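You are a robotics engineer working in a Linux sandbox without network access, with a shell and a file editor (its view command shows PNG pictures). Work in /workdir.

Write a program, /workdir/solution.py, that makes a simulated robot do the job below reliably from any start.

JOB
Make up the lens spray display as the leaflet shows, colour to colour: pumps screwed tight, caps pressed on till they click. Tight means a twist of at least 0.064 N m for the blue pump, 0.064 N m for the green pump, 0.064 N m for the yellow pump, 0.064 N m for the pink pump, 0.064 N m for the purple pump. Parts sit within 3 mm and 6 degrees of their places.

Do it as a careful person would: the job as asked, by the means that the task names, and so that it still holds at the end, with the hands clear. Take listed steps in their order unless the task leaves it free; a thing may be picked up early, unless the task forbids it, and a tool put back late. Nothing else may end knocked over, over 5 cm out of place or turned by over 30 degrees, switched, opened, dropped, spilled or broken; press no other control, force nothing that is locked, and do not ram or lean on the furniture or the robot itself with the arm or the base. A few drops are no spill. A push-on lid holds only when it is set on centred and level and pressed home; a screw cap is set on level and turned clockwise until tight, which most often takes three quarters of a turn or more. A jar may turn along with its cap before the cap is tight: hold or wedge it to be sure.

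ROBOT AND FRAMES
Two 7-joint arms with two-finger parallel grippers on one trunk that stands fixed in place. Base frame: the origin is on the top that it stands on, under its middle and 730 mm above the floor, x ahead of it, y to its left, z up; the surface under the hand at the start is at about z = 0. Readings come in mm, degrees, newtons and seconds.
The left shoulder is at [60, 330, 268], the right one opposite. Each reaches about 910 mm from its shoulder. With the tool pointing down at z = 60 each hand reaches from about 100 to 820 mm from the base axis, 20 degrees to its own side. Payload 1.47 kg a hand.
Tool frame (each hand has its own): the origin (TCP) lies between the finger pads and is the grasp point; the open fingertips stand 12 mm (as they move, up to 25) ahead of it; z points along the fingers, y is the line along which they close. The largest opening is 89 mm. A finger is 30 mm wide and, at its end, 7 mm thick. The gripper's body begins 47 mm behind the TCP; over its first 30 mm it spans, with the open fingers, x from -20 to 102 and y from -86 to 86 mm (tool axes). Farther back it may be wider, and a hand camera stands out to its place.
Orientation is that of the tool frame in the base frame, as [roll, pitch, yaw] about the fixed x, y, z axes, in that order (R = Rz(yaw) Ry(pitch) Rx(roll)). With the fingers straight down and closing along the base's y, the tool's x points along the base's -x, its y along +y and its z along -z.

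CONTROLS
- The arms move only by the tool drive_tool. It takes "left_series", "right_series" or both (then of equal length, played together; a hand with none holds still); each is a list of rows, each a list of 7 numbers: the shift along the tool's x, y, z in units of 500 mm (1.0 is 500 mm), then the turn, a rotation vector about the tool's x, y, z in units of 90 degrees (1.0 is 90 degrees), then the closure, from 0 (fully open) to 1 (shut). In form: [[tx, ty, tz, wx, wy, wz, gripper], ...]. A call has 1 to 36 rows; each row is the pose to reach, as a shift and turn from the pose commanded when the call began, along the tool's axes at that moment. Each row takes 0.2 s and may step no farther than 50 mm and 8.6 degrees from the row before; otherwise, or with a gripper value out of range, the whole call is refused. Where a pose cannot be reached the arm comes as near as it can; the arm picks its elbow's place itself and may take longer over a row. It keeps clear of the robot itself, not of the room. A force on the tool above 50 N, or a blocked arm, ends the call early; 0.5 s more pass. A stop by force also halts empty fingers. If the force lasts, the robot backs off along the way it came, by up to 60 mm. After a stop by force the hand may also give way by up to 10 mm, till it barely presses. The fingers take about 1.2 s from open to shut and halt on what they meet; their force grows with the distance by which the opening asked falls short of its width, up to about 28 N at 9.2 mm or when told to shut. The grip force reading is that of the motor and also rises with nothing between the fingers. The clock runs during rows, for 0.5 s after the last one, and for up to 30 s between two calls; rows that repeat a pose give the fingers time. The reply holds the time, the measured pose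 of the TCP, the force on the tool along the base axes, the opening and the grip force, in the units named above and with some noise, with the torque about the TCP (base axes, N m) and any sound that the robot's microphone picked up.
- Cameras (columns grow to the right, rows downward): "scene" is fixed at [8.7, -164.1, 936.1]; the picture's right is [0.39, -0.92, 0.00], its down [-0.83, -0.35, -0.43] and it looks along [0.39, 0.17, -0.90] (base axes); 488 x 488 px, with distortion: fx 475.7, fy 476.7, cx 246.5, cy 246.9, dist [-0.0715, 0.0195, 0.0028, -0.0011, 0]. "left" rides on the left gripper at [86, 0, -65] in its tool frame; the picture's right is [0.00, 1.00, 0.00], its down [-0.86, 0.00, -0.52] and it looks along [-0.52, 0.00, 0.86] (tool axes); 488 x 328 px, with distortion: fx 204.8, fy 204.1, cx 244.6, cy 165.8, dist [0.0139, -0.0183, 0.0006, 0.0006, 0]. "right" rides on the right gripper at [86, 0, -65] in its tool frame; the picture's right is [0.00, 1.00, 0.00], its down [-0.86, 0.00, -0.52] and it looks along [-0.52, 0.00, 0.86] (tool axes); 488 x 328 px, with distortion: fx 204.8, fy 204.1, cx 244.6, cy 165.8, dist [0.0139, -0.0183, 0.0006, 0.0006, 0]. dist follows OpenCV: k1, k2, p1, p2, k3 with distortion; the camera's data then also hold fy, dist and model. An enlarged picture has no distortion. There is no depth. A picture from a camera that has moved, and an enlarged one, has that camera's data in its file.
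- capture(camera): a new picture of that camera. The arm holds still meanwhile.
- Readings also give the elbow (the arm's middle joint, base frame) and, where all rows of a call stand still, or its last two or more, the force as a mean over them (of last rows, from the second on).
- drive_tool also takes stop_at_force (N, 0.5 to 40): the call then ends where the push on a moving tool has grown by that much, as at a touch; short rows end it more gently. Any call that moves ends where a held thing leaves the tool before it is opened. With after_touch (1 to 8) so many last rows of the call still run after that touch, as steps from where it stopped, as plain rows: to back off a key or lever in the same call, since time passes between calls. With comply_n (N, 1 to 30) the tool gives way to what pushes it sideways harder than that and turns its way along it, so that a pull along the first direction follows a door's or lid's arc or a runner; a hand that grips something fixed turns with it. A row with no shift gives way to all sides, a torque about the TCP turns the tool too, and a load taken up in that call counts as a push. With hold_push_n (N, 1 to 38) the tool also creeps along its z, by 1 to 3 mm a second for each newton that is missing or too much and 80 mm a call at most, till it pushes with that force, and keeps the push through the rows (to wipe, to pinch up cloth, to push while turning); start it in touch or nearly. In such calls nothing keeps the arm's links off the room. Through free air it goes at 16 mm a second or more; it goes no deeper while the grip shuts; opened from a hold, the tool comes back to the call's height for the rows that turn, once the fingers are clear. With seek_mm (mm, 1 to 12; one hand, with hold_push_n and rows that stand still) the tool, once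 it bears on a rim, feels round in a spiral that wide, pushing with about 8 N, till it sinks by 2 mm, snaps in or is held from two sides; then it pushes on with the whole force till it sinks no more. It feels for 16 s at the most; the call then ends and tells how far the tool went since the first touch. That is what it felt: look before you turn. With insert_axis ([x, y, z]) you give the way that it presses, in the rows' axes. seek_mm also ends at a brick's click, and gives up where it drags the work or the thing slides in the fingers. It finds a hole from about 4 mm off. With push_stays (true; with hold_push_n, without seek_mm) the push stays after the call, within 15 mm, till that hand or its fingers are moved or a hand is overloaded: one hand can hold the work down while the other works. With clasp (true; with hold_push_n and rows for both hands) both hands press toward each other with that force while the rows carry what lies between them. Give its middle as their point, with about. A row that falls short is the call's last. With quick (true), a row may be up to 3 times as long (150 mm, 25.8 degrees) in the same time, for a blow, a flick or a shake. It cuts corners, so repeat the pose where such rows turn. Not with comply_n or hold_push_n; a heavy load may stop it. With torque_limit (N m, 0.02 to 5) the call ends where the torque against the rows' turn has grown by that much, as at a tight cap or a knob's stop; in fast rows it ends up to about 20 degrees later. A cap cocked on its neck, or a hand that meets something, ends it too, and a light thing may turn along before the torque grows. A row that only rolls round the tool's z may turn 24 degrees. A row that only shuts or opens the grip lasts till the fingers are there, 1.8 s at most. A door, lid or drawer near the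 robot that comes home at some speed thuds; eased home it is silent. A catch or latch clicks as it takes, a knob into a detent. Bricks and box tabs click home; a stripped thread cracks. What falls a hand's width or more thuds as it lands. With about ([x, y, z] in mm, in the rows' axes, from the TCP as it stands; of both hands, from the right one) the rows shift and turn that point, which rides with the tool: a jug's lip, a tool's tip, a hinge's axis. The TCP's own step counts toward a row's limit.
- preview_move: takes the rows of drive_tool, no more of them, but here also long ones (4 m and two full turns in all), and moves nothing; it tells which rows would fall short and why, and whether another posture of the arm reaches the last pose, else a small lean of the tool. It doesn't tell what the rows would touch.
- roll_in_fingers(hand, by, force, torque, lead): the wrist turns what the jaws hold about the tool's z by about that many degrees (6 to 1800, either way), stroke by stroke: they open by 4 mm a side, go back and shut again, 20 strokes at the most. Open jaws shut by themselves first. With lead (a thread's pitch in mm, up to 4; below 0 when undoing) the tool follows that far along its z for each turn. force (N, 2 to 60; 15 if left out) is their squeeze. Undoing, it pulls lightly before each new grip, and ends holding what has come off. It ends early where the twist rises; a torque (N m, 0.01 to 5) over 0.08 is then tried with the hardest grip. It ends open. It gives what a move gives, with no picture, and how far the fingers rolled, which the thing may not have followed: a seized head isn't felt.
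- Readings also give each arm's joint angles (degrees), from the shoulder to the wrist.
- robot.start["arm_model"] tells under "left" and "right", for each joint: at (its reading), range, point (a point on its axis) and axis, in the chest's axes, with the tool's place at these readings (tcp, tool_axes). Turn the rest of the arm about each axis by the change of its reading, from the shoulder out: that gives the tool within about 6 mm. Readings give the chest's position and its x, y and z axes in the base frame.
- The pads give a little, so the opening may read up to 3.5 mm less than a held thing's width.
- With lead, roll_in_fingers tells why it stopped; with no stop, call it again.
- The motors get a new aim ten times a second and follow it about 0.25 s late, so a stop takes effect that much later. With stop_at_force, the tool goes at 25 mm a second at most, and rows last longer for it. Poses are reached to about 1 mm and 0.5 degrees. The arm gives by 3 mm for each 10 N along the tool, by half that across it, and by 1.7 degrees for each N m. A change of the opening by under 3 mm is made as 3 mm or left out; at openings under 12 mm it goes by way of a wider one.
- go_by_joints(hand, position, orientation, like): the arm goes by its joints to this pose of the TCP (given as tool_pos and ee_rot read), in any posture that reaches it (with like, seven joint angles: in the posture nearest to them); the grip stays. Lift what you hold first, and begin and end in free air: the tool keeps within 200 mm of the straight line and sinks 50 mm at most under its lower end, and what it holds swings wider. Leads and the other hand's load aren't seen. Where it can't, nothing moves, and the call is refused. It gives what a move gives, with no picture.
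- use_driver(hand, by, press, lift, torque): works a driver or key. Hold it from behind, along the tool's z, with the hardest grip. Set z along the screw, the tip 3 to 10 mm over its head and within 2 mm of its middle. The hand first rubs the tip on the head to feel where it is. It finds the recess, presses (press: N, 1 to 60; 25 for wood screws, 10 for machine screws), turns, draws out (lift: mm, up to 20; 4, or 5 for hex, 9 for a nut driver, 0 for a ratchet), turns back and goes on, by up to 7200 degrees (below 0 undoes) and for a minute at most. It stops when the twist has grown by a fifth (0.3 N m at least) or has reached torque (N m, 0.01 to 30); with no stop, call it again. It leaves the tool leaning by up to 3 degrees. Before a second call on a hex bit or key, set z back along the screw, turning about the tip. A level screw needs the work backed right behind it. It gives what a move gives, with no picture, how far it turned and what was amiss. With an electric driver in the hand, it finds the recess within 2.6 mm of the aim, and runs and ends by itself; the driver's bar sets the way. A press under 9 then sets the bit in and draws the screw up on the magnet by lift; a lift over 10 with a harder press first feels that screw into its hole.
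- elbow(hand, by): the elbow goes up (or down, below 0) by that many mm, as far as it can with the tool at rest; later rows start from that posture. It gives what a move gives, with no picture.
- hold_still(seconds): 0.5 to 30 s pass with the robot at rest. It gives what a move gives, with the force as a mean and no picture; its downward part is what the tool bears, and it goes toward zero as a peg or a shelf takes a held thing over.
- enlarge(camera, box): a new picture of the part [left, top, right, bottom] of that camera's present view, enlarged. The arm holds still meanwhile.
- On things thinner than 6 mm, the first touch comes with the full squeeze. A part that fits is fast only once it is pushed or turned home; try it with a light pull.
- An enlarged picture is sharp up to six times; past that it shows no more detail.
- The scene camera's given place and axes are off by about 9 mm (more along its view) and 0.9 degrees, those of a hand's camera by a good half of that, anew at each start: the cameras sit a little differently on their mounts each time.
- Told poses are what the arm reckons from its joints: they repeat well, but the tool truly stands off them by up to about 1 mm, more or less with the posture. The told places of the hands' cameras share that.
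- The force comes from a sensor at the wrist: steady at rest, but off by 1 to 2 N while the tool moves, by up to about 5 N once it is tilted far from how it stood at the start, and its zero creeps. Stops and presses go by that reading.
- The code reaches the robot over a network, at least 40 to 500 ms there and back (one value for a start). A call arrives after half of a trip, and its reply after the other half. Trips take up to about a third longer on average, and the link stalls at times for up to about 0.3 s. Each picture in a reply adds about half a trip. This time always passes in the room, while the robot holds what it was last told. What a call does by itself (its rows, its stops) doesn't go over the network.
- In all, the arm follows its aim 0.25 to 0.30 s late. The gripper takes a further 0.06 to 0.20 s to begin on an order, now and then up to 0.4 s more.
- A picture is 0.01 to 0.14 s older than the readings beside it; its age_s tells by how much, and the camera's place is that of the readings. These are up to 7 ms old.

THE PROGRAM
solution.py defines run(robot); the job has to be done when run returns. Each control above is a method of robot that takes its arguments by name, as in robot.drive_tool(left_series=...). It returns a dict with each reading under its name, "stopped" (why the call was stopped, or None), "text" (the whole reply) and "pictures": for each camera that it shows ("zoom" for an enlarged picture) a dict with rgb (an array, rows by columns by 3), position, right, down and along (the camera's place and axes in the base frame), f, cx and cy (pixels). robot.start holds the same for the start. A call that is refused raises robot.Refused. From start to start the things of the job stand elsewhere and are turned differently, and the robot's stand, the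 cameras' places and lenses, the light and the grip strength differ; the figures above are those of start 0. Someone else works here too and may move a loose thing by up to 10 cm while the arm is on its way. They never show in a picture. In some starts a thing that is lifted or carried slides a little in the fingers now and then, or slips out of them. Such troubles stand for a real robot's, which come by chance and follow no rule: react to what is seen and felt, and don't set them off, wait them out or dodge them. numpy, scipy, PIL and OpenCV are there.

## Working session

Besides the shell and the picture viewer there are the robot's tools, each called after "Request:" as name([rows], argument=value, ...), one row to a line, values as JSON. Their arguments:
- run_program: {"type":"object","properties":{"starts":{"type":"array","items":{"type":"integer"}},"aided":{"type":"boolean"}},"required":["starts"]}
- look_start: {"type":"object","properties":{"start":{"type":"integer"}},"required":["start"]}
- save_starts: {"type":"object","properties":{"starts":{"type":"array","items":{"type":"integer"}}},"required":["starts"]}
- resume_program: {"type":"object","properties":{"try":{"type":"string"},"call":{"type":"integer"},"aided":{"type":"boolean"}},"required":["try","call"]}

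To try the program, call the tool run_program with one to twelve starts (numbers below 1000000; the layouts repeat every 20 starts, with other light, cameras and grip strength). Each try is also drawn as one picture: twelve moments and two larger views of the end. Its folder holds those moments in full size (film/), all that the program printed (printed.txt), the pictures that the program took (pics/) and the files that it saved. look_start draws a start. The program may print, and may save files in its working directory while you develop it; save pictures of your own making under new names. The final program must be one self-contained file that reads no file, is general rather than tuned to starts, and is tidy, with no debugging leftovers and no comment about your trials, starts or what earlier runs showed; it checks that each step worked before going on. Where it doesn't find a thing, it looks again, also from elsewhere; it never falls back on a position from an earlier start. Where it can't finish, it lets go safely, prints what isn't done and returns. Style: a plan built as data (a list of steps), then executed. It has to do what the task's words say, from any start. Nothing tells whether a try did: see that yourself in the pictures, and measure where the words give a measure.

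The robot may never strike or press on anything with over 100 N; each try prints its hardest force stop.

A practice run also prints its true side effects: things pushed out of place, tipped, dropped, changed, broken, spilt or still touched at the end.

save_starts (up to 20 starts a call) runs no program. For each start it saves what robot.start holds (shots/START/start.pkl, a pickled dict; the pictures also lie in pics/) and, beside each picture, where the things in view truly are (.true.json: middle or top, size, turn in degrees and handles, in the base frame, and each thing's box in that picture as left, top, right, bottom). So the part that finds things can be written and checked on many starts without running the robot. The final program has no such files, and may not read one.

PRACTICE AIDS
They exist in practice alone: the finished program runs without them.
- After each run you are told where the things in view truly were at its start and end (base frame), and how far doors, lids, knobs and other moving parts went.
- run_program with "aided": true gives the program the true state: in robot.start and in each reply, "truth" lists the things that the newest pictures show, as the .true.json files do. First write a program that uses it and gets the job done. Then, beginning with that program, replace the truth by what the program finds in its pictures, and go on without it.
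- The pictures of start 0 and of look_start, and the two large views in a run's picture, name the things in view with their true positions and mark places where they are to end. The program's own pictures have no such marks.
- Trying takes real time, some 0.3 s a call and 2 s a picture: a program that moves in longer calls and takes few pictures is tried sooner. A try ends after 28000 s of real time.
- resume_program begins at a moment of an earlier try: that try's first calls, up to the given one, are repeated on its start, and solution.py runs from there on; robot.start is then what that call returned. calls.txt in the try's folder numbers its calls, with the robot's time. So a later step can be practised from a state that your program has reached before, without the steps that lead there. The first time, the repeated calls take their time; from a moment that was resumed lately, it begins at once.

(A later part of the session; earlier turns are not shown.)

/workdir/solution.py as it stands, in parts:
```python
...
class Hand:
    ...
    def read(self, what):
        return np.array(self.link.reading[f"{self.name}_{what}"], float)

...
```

```bash
cd /workdir; cat src/e_finding.py; cat src/f_bench.py
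```

```text
# ---------------------------------------------------------------- finding things

ON_TABLE = (20, 20, 0, 0, 0, 20)


@dataclass
class Stance:
    """A way in which a part can rest: its pose over a spot of the table, the height at which its colour shows,
    and the turns that differ."""
    rest: np.ndarray
    height: float
    yaws: range


STANCES = {
    "bottle": [Stance(shift(), 66, range(0, 90, 15)), Stance(shift(-14, 0, 14) @ turn(y=90), 24, range(0, 360, 10))],
    "pump": [Stance(shift(-8, 0, COLLAR_RADIUS) @ turn(y=90), 12, range(0, 360, 10)),
             Stance(shift(z=HOLDER_HEIGHT), HOLDER_HEIGHT + 8, range(1)),
             Stance(shift(-8, 0, 15.1) @ turn(y=104.6), 13, range(0, 360, 10))],
    "cap": [Stance(shift(), 14, range(1)), Stance(shift(-12, 0, 10) @ turn(y=90), 12, range(0, 180, 15))],
}


def around(pose, far, step, yaws=(0,)):
    """Level poses on a grid round a pose."""
    span = np.arange(-far, far + step / 2, step)
    return np.array([pose @ shift(x, y) for x, y in product(span, span)])[:, None] @ [turn(z=yaw) for yaw in yaws]


def match(views, edges, guesses, play=ON_TABLE, solids=(), give=3.0):
    """Fits the outline, beginning at the best of the guesses; gives how well it then fits, and its pose."""
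    guesses = np.reshape(guesses, (-1, 4, 4))
    rough = [view for view in views if view.wide] or views
    scores = likeness(rough, edges, guesses, solids, give)
    if scores.max() < 0.06:
        return 0.0, guesses[0]
    pose = fit(views, edges, guesses[scores.argmax()], play, (2 * give, give, 2, 1.5), solids)
    return likeness(views, edges, pose[None], solids)[0], pose


def best(matches):
    return max(matches, key=lambda found: found[0], default=(0.0, None))


def calibrate(views):
    """Finds how the cameras sit on the hands, from how they see the block and the open fingers; gives the
    block's pose."""
    edges, seen = outline("block"), []
    guesses = np.reshape([around(spot, 15, 5, (0, 180)) for spot in block_spots(views)], (-1, 4, 4))
    if not len(guesses):
        raise Trouble("the block is not found")
    block = guesses[likeness([view for view in views if view.wide], edges, guesses, give=5).argmax()]
    for view in views:
        score, pose = match([view], edges, around(block, 20, 5, (-3, 0, 3)), (20, 20, 10, 1.5, 1.5, 20))
        if score > 0.5:
            seen.append((view, *sightings(view, edges, pose, 2)))
    hands = list(dict.fromkeys(view.hand for view in views))
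    if any(sum(view.hand is hand for view, *_ in seen) < 2 for hand in hands):
        raise Trouble("the block is not seen well enough")
    play = np.r_[50, 50, 0.2, 0, 0, 50, np.tile((6, 6, 6, 0.6, 0.6, 0.6), len(hands))]
    done = np.zeros(len(play))
    for view in views:
        view.mask(fingers=False)
    for reach in (0, 0, 6, 4, 2, 1.5):
        fingers = [(view, *sightings(view, finger_edges(view.width), view.tool, reach)) for view in views if reach]
        rows = []
        for k, (view, points, planes, spread) in enumerate(seen + fingers):
            on_block = k < len(seen)
            gaps, by_thing, by_camera = misfit(view, block if on_block else view.tool, points, planes)
            slopes = np.hstack([by_thing * on_block] + [by_camera * (hand is view.hand) for hand in hands])
            rows.append((gaps, slopes, np.hypot(spread, 3 if on_block else reach / 8)))
        change = settle(*map(np.concatenate, zip(*rows)), play, done)
        done, block = done + change, block @ twist(change[:6])
        for hand, step in zip(hands, change[6:].reshape(-1, 6)):
            hand.mount = hand.mount @ twist(step)
    for view in views:
        view.mask()
    return block


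def block_spots(views):
    return spots(plan_view(views, "wood", BLOCK_HEIGHT - 8), 260, 80, 4)


def find_block(views, block, solids):
    return best(match(views, block.edges, around(spot, 15, 5, (0, 180)), solids=solids, give=4)
                for spot in block_spots(views))


def find_holder(views):
    plan = plan_view(views, "wood", HOLDER_HEIGHT)
    return best(match(views, outline("holder"), around(spot, 8, 4), give=4) for spot in spots(plan, 270, 44, 3))


def find_card(views):
    """The card in its stand, by the stand's wood or by the card's dark band. One corner may ride on the slot's end."""
    guesses = spots(plan_view(views, "wood", 4), 220, 40, 30) + spots(plan_view(views, "navy", 136), 200, 24, 10)
    score, pose = best(match(views, outline("card"), around(spot @ shift(z=3), 24, 8, (-4, 0, 4)),
                             (20, 20, 0, 2, 0, 20), give=4) for spot in guesses)
    if not score:
        return score, pose
    stand_score, pose = match_in_stand(views, pose)
    riding = [pose @ shift(-14 * end, 0, 7) @ turn(x=tilt) @ turn(y=5 * end)
              for end, tilt in product((-1, 1), (-2, 0, 2))]
    riding_score, _ = match(views, outline("card"), riding, (10, 1, 5, 2, 3, 1), give=4)
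    return min(max(score, riding_score), stand_score), pose


def match_in_stand(views, card):
    """Places the card by its stand, which shows well from every side."""
    ground = flat(*card[:2, 3], heading(card[:, 0]))
    guesses = [ground @ shift(x, y) for x, y in product(range(-24, 25, 3), range(-6, 7, 3))]
    score, stand = match(views, outline("stand"), guesses, solids=Thing("card").solids(card))
    return score, stand @ shift(z=3)


def find_leaflets(views):
    """The leaflets that lean at the back of the table."""
    guesses = around(shift(550, 0), 0, 1, (-94, -90, -86)).reshape(1, -1, 4, 4)
    guesses = (np.array([shift(x, y) for x in range(-120, 130, 10) for y in range(-300, 760, 12)])[:, None] @ guesses)
    guesses = guesses.reshape(-1, 4, 4)
    scores = likeness([view for view in views if view.wide], outline("leaflet"), guesses, give=7)
    found = []
    for _ in range(2):
        score, pose = best(match(views, outline("leaflet"), guesses[k], give=8) for k in np.argsort(-scores)[:6])
        if score > 0.4:
            found.append(pose)
        scores[abs(guesses[:, 1, 3] - pose[1, 3]) < 400] = -1
    return found


def find_clutter(views, known, leaflets):
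    """Solids over the wooden racks that are no part of this job, and over the flat things between those that run
    on out of sight. A rack by a leaflet holds tall things. A narrow strip is only the wood's glow on the table."""
    plan = np.minimum(plan_view(views, "wood", 8), plan_view(views, "wood", 24)) > 0.5
    x, y = np.meshgrid(TABLE_X, TABLE_Y)
    points = np.stack([x, y, np.full(x.shape, 10)], -1)
    plan &= (x > 120) & (y > -380)
    for pose, half, _ in known:
        plan &= (abs(apply(inverse(pose), points)) > half + 22).any(-1)
    plan = cv2.morphologyEx(plan.astype(np.uint8), cv2.MORPH_CLOSE, np.ones((13, 3)))
    for pose in leaflets:
        plan[(abs(pose[0, 3] - 82 - x) < GRID) & (abs(pose[1, 3] - y) < 280)] = 0
    racks = [((TABLE_X[c] - 6, TABLE_Y[r] - 6), (TABLE_X[c + w - 1] + 6, TABLE_Y[r + h - 1] + 6))
             for c, r, w, h, area in cv2.connectedComponentsWithStats(plan)[2][1:] if area > 150 and w > 7 and h > 20]
    running_on = [rack for rack in racks if rack[1][1] > TABLE_Y[-12]]
    solids = []
    for (left, near), (right, far) in racks:
        far += 300 * (far > TABLE_Y[-12])
        tall = any(abs(pose[0, 3] - right) < 45 for pose in leaflets)
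        solids.append(box(shift(), (left, near, 0), (right, far, HOLDER_HEIGHT if tall else 32)))
        if tall:
            solids.append(box(shift(), (left, near + 20, 0), (right + 20, far, 175)))
    if len(running_on) > 1:
        solids.append(box(shift(), (*np.min(running_on, (0, 1)), 0), (*np.max(running_on, (0, 1)), 15)))
    return solids


def find_part(views, part, solids, others):
    """The best match for a part, away from the other things of its colour."""
    rough = [view for view in views if view.wide] or views
    found = []
    for stance in STANCES[part.kind]:
        if best(found)[0] > 0.6:
            break
        edges = part.edges.moved(stance.rest)
        for spot in spots(plan_view(rough, part.colour, stance.height, solids), 22, 22, 6):
            score, pose = match(views, edges, around(spot, 3, 3, stance.yaws), ON_TABLE, solids, 2.5)
            if not any(inside(other.solids(), apply(pose, (0, 0, stance.height)), 4) for other in others):
                found.append((score, pose @ stance.rest))
            if best(found)[0] > 0.6:
                break
    score, pose = best(found)
    if part.kind == "cap" and score:
        mouths = likeness(views, CAP_MOUTH, np.array([pose, pose @ CAP_FLIPPED]), solids)
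        if mouths[1] > mouths[0] + 0.25 * (lean(pose) < 45):
            pose = pose @ CAP_FLIPPED
    return score, pose


def is_lying_pump(thing):
    return thing.kind == "pump" and lean(thing.pose) > 45 and thing.pose[2, 3] < 20


def match_nearby(views, thing, pose, solids):
    """Fits a thing near a pose, from which it can have moved only over the table."""
    ground = flat(*pose[:2, 3], heading(pose[:, 2]))
    rest = inverse(ground) @ pose
    spin = 0 if thing.kind in ("pump", "cap") and abs(pose[2, 2]) > 0.7 else 5
    score, ground = match(views, thing.edges.moved(rest), around(ground, 6, 2), (5, 5, 0, 0, 0, spin), solids, 2)
    return score, ground @ rest


def match_lying_pump(views, pump, solids):
    """Fits a pump as lying flat and as tipped onto its head. Only the finest edges tell the two apart."""
    def sharpness(pose):
        hiders = [*solids, *pump.solids(pose)]
        return sum(likeness([view], pump.edges, pose[None], hiders, 0.5)[0] for view in views if not view.wide)

    ground = flat(*pump.pose[:2, 3], heading(pump.pose[:, 2]))
    found = [match_nearby(views, pump, ground @ shift(along) @ stance.rest, solids)
             for stance in STANCES["pump"][::2] for along in (4, 12)]
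    return found[np.argmax([sharpness(pose) - 0.09 * (lean(pose) > 95) for _, pose in found])]


def match_in_place(views, thing, solids):
    """Fits a thing that has moved little."""
    if thing.kind == "card":
        return match_in_stand(views, thing.pose)
    if is_lying_pump(thing) and len({view.hand for view in views}) > 1:
        return match_lying_pump(views, thing, solids)
    return match_nearby(views, thing, thing.pose, solids)


def match_in_hand(views, part, tool, grasp, solids):
    """The grasp as it is now. Between the pads a part can slide and tip; that is believed only if it shows clearly."""
    pivot = grasp.copy()
    pivot[:3, 3] = 0, 0, apply(grasp, (0, 0, 18))[2]
    edges, held = part.edges.moved(inverse(pivot)), tool @ inverse(grasp) @ pivot

    def moves(shifts, turns):
        places = np.array([held @ shift(x, 0, z) for x, z in product(shifts, shifts)])
        return (places[:, None] @ [turn(y=angle) for angle in turns]).reshape(-1, 4, 4)

    same = likeness(views, edges, moves(np.arange(-1, 1.1, 0.5), (-1.5, 0, 1.5)), solids, 0.8).max()
    guesses = moves(np.arange(-9, 9.1, 1.2), range(-21, 22, 3))
    poses = np.array([fit(views, edges, guesses[k], (3, 0.3, 3, 0.4, 6, 0.4), (1.5, 1, 0.7), solids)
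                      for k in np.argsort(-likeness(views, edges, guesses, give=0.8))[:5]])
    scores = likeness(views, edges, poses, solids, 0.8)
    slid = scores.max() > max(0.4, same + 0.1)
    return pivot @ inverse(poses[scores.argmax()]) @ tool if slid else grasp


def inside(solids, point, margin=0.0):
    return any((abs(apply(inverse(pose), point)) < half + margin).all() for pose, half, _ in solids)


# ---------------------------------------------------------------- the bench

HOVER = 100.0
SURE, LIKELY, UNLIKELY = 0.45, 0.33, 0.15

# The arms keep over these till the table has been looked at, and over the last on every way through the air.
UNSEEN = [box(shift(), (x, -600, 0), (900, 900, z)) for x, z in ((100, 170), (520, 215), (590, 275))]
LOOSE_THINGS = box(shift(), (100, -450, 0), (700, 450, 85))


def lookout(x, y, z, yaw, tilt):
    """The tool's pose that puts its camera at a place."""
    return shift(x, y, z) @ aim(yaw, tilt) @ shift(*-CAMERA_PLACE)


PARKING = {"left": lookout(330, 400, 400, -90, 10), "right": lookout(330, -400, 400, 90, 10)}
LOOKOUTS = {"left": [(480, 130, 420, -15, 22), (330, 60, 370, -70, 22), (190, 130, 370, 25, 22)],
            "right": [(190, -130, 370, -25, 22), (330, -90, 370, 70, 22), (480, -170, 420, 15, 22)]}


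class Bench:
    """The two hands, and what is known of the things on the table."""

    def __init__(self, robot):
        self.link = Link(robot)
        self.hands = [Hand(self.link, name) for name in HANDS]
        self.block, self.holder, self.card = Thing("block"), Thing("holder"), Thing("card")
        self.stand = Thing("stand", base=self.card, lost=False)
        self.parts = {(kind, colour): Thing(kind, colour) for kind in ("bottle", "pump", "cap") for colour in COLOURS}
        self.things = [self.block, self.holder, self.card, self.stand, *self.parts.values()]
        self.fixtures = MAST + PEDESTALS + UNSEEN
        self.surveyed = False
        self.holder_home = None     # where the holder stood before it was slid aside
        self.done = set()           # the parts that are fitted for good, and the other steps that are over
        self.tours = 0
        self.rng = np.random.default_rng(0)
        for hand in self.hands:
            space = Space(hand.arm, self.fixtures, NO_ARM, FULL_OPENING)
            hand.parking = space.postures([PARKING[hand.name]], hand.joints)[0]

    def solids(self, *without):
        """All that is in the way, but for the things named and those in the hands."""
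        without += tuple(hand.load for hand in self.hands)
        return self.fixtures + [solid for thing in self.things if thing not in without for solid in thing.solids()]

    def move(self, thing, pose):
        """Notes a thing's new pose, and moves along what is fixed to it."""
        for rider in self.riders(thing):
            rider.pose = pose @ inverse(thing.pose) @ rider.pose
        thing.pose, thing.lost, thing.searches = pose, False, 0

    def riders(self, thing):
        return [rider for rider in self.things if rider.base is thing]

    def put_on_block(self, part):
        part.base = self.block
        self.block.filled = tuple(rider.colour for rider in self.riders(self.block) if rider.kind == "bottle")

    def take_off_block(self, part):
        part.base, part.lost = None, True
        self.block.filled = tuple(rider.colour for rider in self.riders(self.block) if rider.kind == "bottle")
        self.done.discard(part)

    def other(self, hand):
        return self.hands[hand is self.hands[0]]

    # ---- ways through the air

    def space(self, hand, width, *without):
        """The room of a hand while the other is parked."""
        other = self.other(hand)
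        return Space(hand.arm, self.solids(*without), other.spheres(other.parking), width)

    def go(self, hand, postures):
        """Takes the arm, with its load, to the first of the postures that it can get to. Where the arm
        leaves its route, a new one is planned from there."""
        other, load, upright = self.other(hand), None, None
        if hand.load:
            load = hand.load.spheres()
            load[:, :3] = apply(inverse(hand.grasp), load[:, :3])
            if hand.load.kind in ("bottle", "card") and lean(hand.load_pose) < 15:
                upright = hand.grasp[2, :3]
        space = Space(hand.arm, self.solids() + [LOOSE_THINGS], other.spheres(other.joints), hand.width, load)
        for _ in range(6):
            routes = (space.route(hand.joints, posture, self.rng, upright) for posture in postures[:3])
            route = next((route for route in routes if route is not None), None)
            if route is None:
                break
            followed = all(hand.swing(start, end) for start, end in zip(route, route[1:]))
            if followed or not differ(hand.pose, hand.arm.tool(route)[-1], 5, 2):
                return
        raise Trouble(f"the {hand.name} arm finds no way there")

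    def is_parked(self, hand):
        return abs(hand.joints - hand.parking).max() < 10

    def park(self, hand):
        if not self.is_parked(hand):
            self.go(hand, [hand.parking])

    def travel(self, hand, postures):
        self.park(self.other(hand))
        self.go(hand, postures)

    def nearer_first(self, *poses):
        """The hands, the one on the side of the poses first; the one at work is a little ahead."""
        y = np.mean([pose[1, 3] for pose in poses])
        return sorted(self.hands, key=lambda hand: 60 * self.is_parked(hand) - hand.arm.side * y)

    # ---- looking

    def look(self, hand, *close_ups):
        """A picture from the hand, and an enlarged one round each set of points."""
        wide = self.view(hand, self.link.call("capture", camera=hand.name)["pictures"][hand.name])
        return [wide] + [self.enlarge(hand, wide.box_round(points)) for points in close_ups]

    def look_with_both(self, hand, points):
        return self.look(hand, points) + self.look(self.other(hand), points)

    def enlarge(self, hand, part):
        return self.view(hand, self.link.call("enlarge", camera=hand.name, box=part)["pictures"]["zoom"])

    def view(self, hand, picture):
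        other = self.other(hand)
        return View(picture, hand, other.spheres(other.joints))

    def tour(self):
        """Takes each hand round its lookouts, placed a little otherwise each time, and gives the views from each."""
        spread = np.array([30, 30, 15, 15, 4]) * (self.tours > 0)
        self.tours += 1
        for hand in self.hands:
            if hand.load:
                continue
            if hand.width < FULL_OPENING - 3:
                hand.grip(FULL_OPENING)
            space = self.space(hand, FULL_OPENING)
            for place in (*LOOKOUTS[hand.name], None):
                if place is None:
                    self.park(hand)
                else:
                    postures = space.postures([lookout(*place + spread * self.rng.uniform(-1, 1, 5))], hand.joints)
                    if not len(postures):
                        continue
                    (self.travel if self.surveyed else self.go)(hand, postures)
                yield self.look(hand) + [self.enlarge(hand, part) for part in ([0, 0, 298, 200], [190, 0, 488, 200])]

    def find(self, thing, views):
        """The best match for a thing anywhere in the views; it counts for less if they show little of it."""
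        if thing.kind == "block":
            score, pose = find_block(views, thing, self.hiders(thing, *self.riders(thing)))
        elif thing.kind == "holder":
            score, pose = find_holder(views)
        elif thing.kind == "card":
            score, pose = find_card(views)
        else:
            others = [part for part in self.parts.values() if part.colour == thing.colour and not part.lost]
            score, pose = find_part(views, thing, self.hiders(thing), [part for part in others if part is not thing])
        if score:
            score *= min(1, 3 * max(view.sees(apply(pose, thing.edges.point)).mean() for view in views))
        return score, pose

    def hiders(self, *without):
        """All that can stand in a line of sight, but for the things named."""
        held = [hand for hand in self.hands if hand.load and hand.load not in without]
        return self.solids(*without) + [solid for hand in held for solid in hand.load.solids(hand.load_pose)]

    def refind(self, thing, views, least=LIKELY, trust=LIKELY):
        """Fits a thing anew where it was. If it fits less than least there, looks for it all over the views.
        A new pose is taken only if it fits better than trust."""
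        score, pose = match_in_place(views, thing, self.hiders(thing)) if thing.pose is not None else (0.0, None)
        if score < least:
            (score, pose), least = self.find(thing, views), max(least, trust)
        if score > trust:
            self.move(thing, pose)
        thing.lost = score < least
        return score

    def watch(self, views, *besides):
        """Follows the loose things that are near and in plain view, since someone may have moved them."""
        wide = views[0]
        for thing in self.things:
            if thing.base or thing.lost or thing in (*besides, self.stand, *(hand.load for hand in self.hands)):
                continue
            corners = apply(thing.pose, thing.corners)
            near = norm(corners - wide.pose[:3, 3]).min() < 330
            if near and wide.sees(corners, self.hiders(thing, *self.riders(thing))).mean() > 0.8:
                self.refind(thing, views, UNLIKELY, SURE)

    def search(self, wanted):
        """Goes round the lookouts till the wanted things are found, and those that turn out to have moved too."""
        given_up = [thing for thing in self.things if thing.lost and thing not in wanted]
        for thing in wanted:
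            thing.searches += 1
        views = []
        for more in self.tour():
            views = views[-6:] + more
            self.watch(more)
            lost = [thing for thing in self.things if thing.lost and thing not in given_up]
            for thing in lost:
                least = SURE if thing.searches < 2 else LIKELY
                if len(views) > 3:
                    self.refind(thing, views, least, least)
            if not any(thing.lost for thing in lost):
                break
```

```bash
cd /workdir; cat src/j_plan.py; sed -n 1,60p dev/pics.py; ls runs | tail -14
```

```text
# ---------------------------------------------------------------- the plan

MOST_TRIES = 8
MOST_SEARCHES = 3


@dataclass
class Step:
    """Steps of one stage may be done in any order."""
    stage: int
    action: object
    part: Thing = None
    tries: int = 0
    trouble: str = "it was not tried"

    def __str__(self):
        return self.action.__name__.replace("_", " ") + (f" ({self.part})" if self.part else "")

    @property
    def subject(self):
        return self.part or self.action


def make_plan(bench):
    return [Step(1, survey),
            Step(2, clear_round_block),
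            *[Step(3, seat_bottle, bench.parts["bottle", colour]) for colour in COLOURS],
            *[Step(4, fit_pump, bench.parts["pump", colour]) for colour in COLOURS],
            *[Step(5, press_cap, bench.parts["cap", colour]) for colour in COLOURS],
            Step(6, put_holder_back),
            Step(7, slot_card, bench.card),
            Step(8, right_card),
            Step(9, inspect),
            Step(10, withdraw)]


def recover(bench):
    """After a trouble: gets the hands up and, but for the card, empty."""
    for hand in bench.hands:
        part = hand.load
        if part and not fills(part, hand):
            hand.load, part.pose, part.lost = None, None, True
        if not hand.load and hand.closure > 0.99:
            hand.grip(hand.width + 10)
        if hand.height < (235 if part is bench.card else 165):
            hand.rise(HOVER)
    for hand in bench.hands:
        if hand.load and hand.load is not bench.card:
            unload(bench, hand)


def execute(bench, plan):
    """Does the steps stage by stage; one that meets trouble goes to the end of its stage."""
    troubled = False
    while pending := [step for step in plan if step.subject not in bench.done and step.tries < MOST_TRIES]:
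        step = min(pending, key=lambda step: (step.stage, step.tries))
        if step.stage > 1 and not bench.surveyed:
            break
        step.tries += 1
        try:
            if troubled:
                recover(bench)
            wanted = [thing for thing in bench.things if thing.lost
                      and thing.searches < (MOST_SEARCHES if thing in (step.part, bench.block) else 1)]
            if bench.surveyed and wanted:
                bench.search(wanted)
            step.action(bench, step.part, step.tries > 1)
            bench.done.add(step.subject)
            troubled = False
        except Trouble as trouble:
            step.trouble, troubled = str(trouble), True


def run(robot):
    bench = Bench(robot)
    plan = make_plan(bench)
    execute(bench, plan)
    undone = [step for step in plan if step.subject not in bench.done]
    for step in undone:
        print(f"Not done: {step}, since {step.trouble}.")
    if not undone:
        print("The display is made up.")
"""usage: pics.py run call... : montage of the pictures taken at (or first after) these calls"""
exec(open('/workdir/dev/rep.py').read())
d=sys.argv[1];L=runlog(d)
allf=sorted([f for f in glob.glob(f'/workdir/runs/{d}/pics/*.png') if not os.path.basename(f).startswith('000')],key=lambda f:int(os.path.basename(f).split('_')[0]))
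ims=[]
for c in map(int,sys.argv[2:]):
    i=[j for j in shots(L) if j>=c][0]
    n=sum(len(x[2].get('pictures',{})) for x in L[1:i] if not isinstance(x[2],str))
    im=np.array(Image.open(allf[n]).convert('RGB').resize((488,328)));im=(255*(im/255)**.8).astype(np.uint8)
    cv2.putText(im,str(i),(4,18),0,.6,(255,0,0),2);ims.append(Image.fromarray(im))
mont(ims,'/tmp/m.png',3)
048_start50019
049_start50006
050_start310000
050_start310001
050_start310003
050_start310004
050_start310006
050_start310009
050_start310011
050_start310012
050_start310014
050_start310017
050_start310018
050_start310019
```

```bash
cd /workdir; cat src/[a-z]_*.py > solution.py; cp solution.py /tmp/final_candidate_1.py; wc -l solution.py; awk 'length>120' solution.py | wc -l; grep -n "print(\|open(\|trace\|truth\|pickle\|import " solution.py; python3 -m pyflakes solution.py 2>&1 | head; python3 -c "import ast;ast.parse(open('solution.py').read());print('ok')"; sed -n 1,30p solution.py
```

```text
2247 solution.py
0
5:from collections import Counter
6:from contextlib import suppress
7:from dataclasses import dataclass
8:from functools import lru_cache
9:from itertools import islice, product
11:import cv2
12:import numpy as np
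13:from scipy.ndimage import gaussian_filter1d
14:from scipy.spatial.transform import Rotation
2245:        print(f"Not done: {step}, since {step.trouble}.")
2247:        print("The display is made up.")
python3.13: No module named pyflakes
ok
"""Makes up the lens spray display: bottles, pumps, caps and header card.

Lengths are in mm, angles in degrees, forces in N. A pose is a 4 x 4 matrix in the base frame.
"""
from collections import Counter
from contextlib import suppress
from dataclasses import dataclass
from functools import lru_cache
from itertools import islice, product

import cv2
import numpy as np
from scipy.ndimage import gaussian_filter1d
from scipy.spatial.transform import Rotation

HANDS = ("left", "right")
COLOURS = ("blue", "green", "yellow", "pink", "purple")


class Trouble(Exception):
    """A step did not go as planned; it may be tried again."""


# ---------------------------------------------------------------- poses

def shift(x=0.0, y=0.0, z=0.0):
    pose = np.eye(4)
    pose[:3, 3] = x, y, z
    return pose
```

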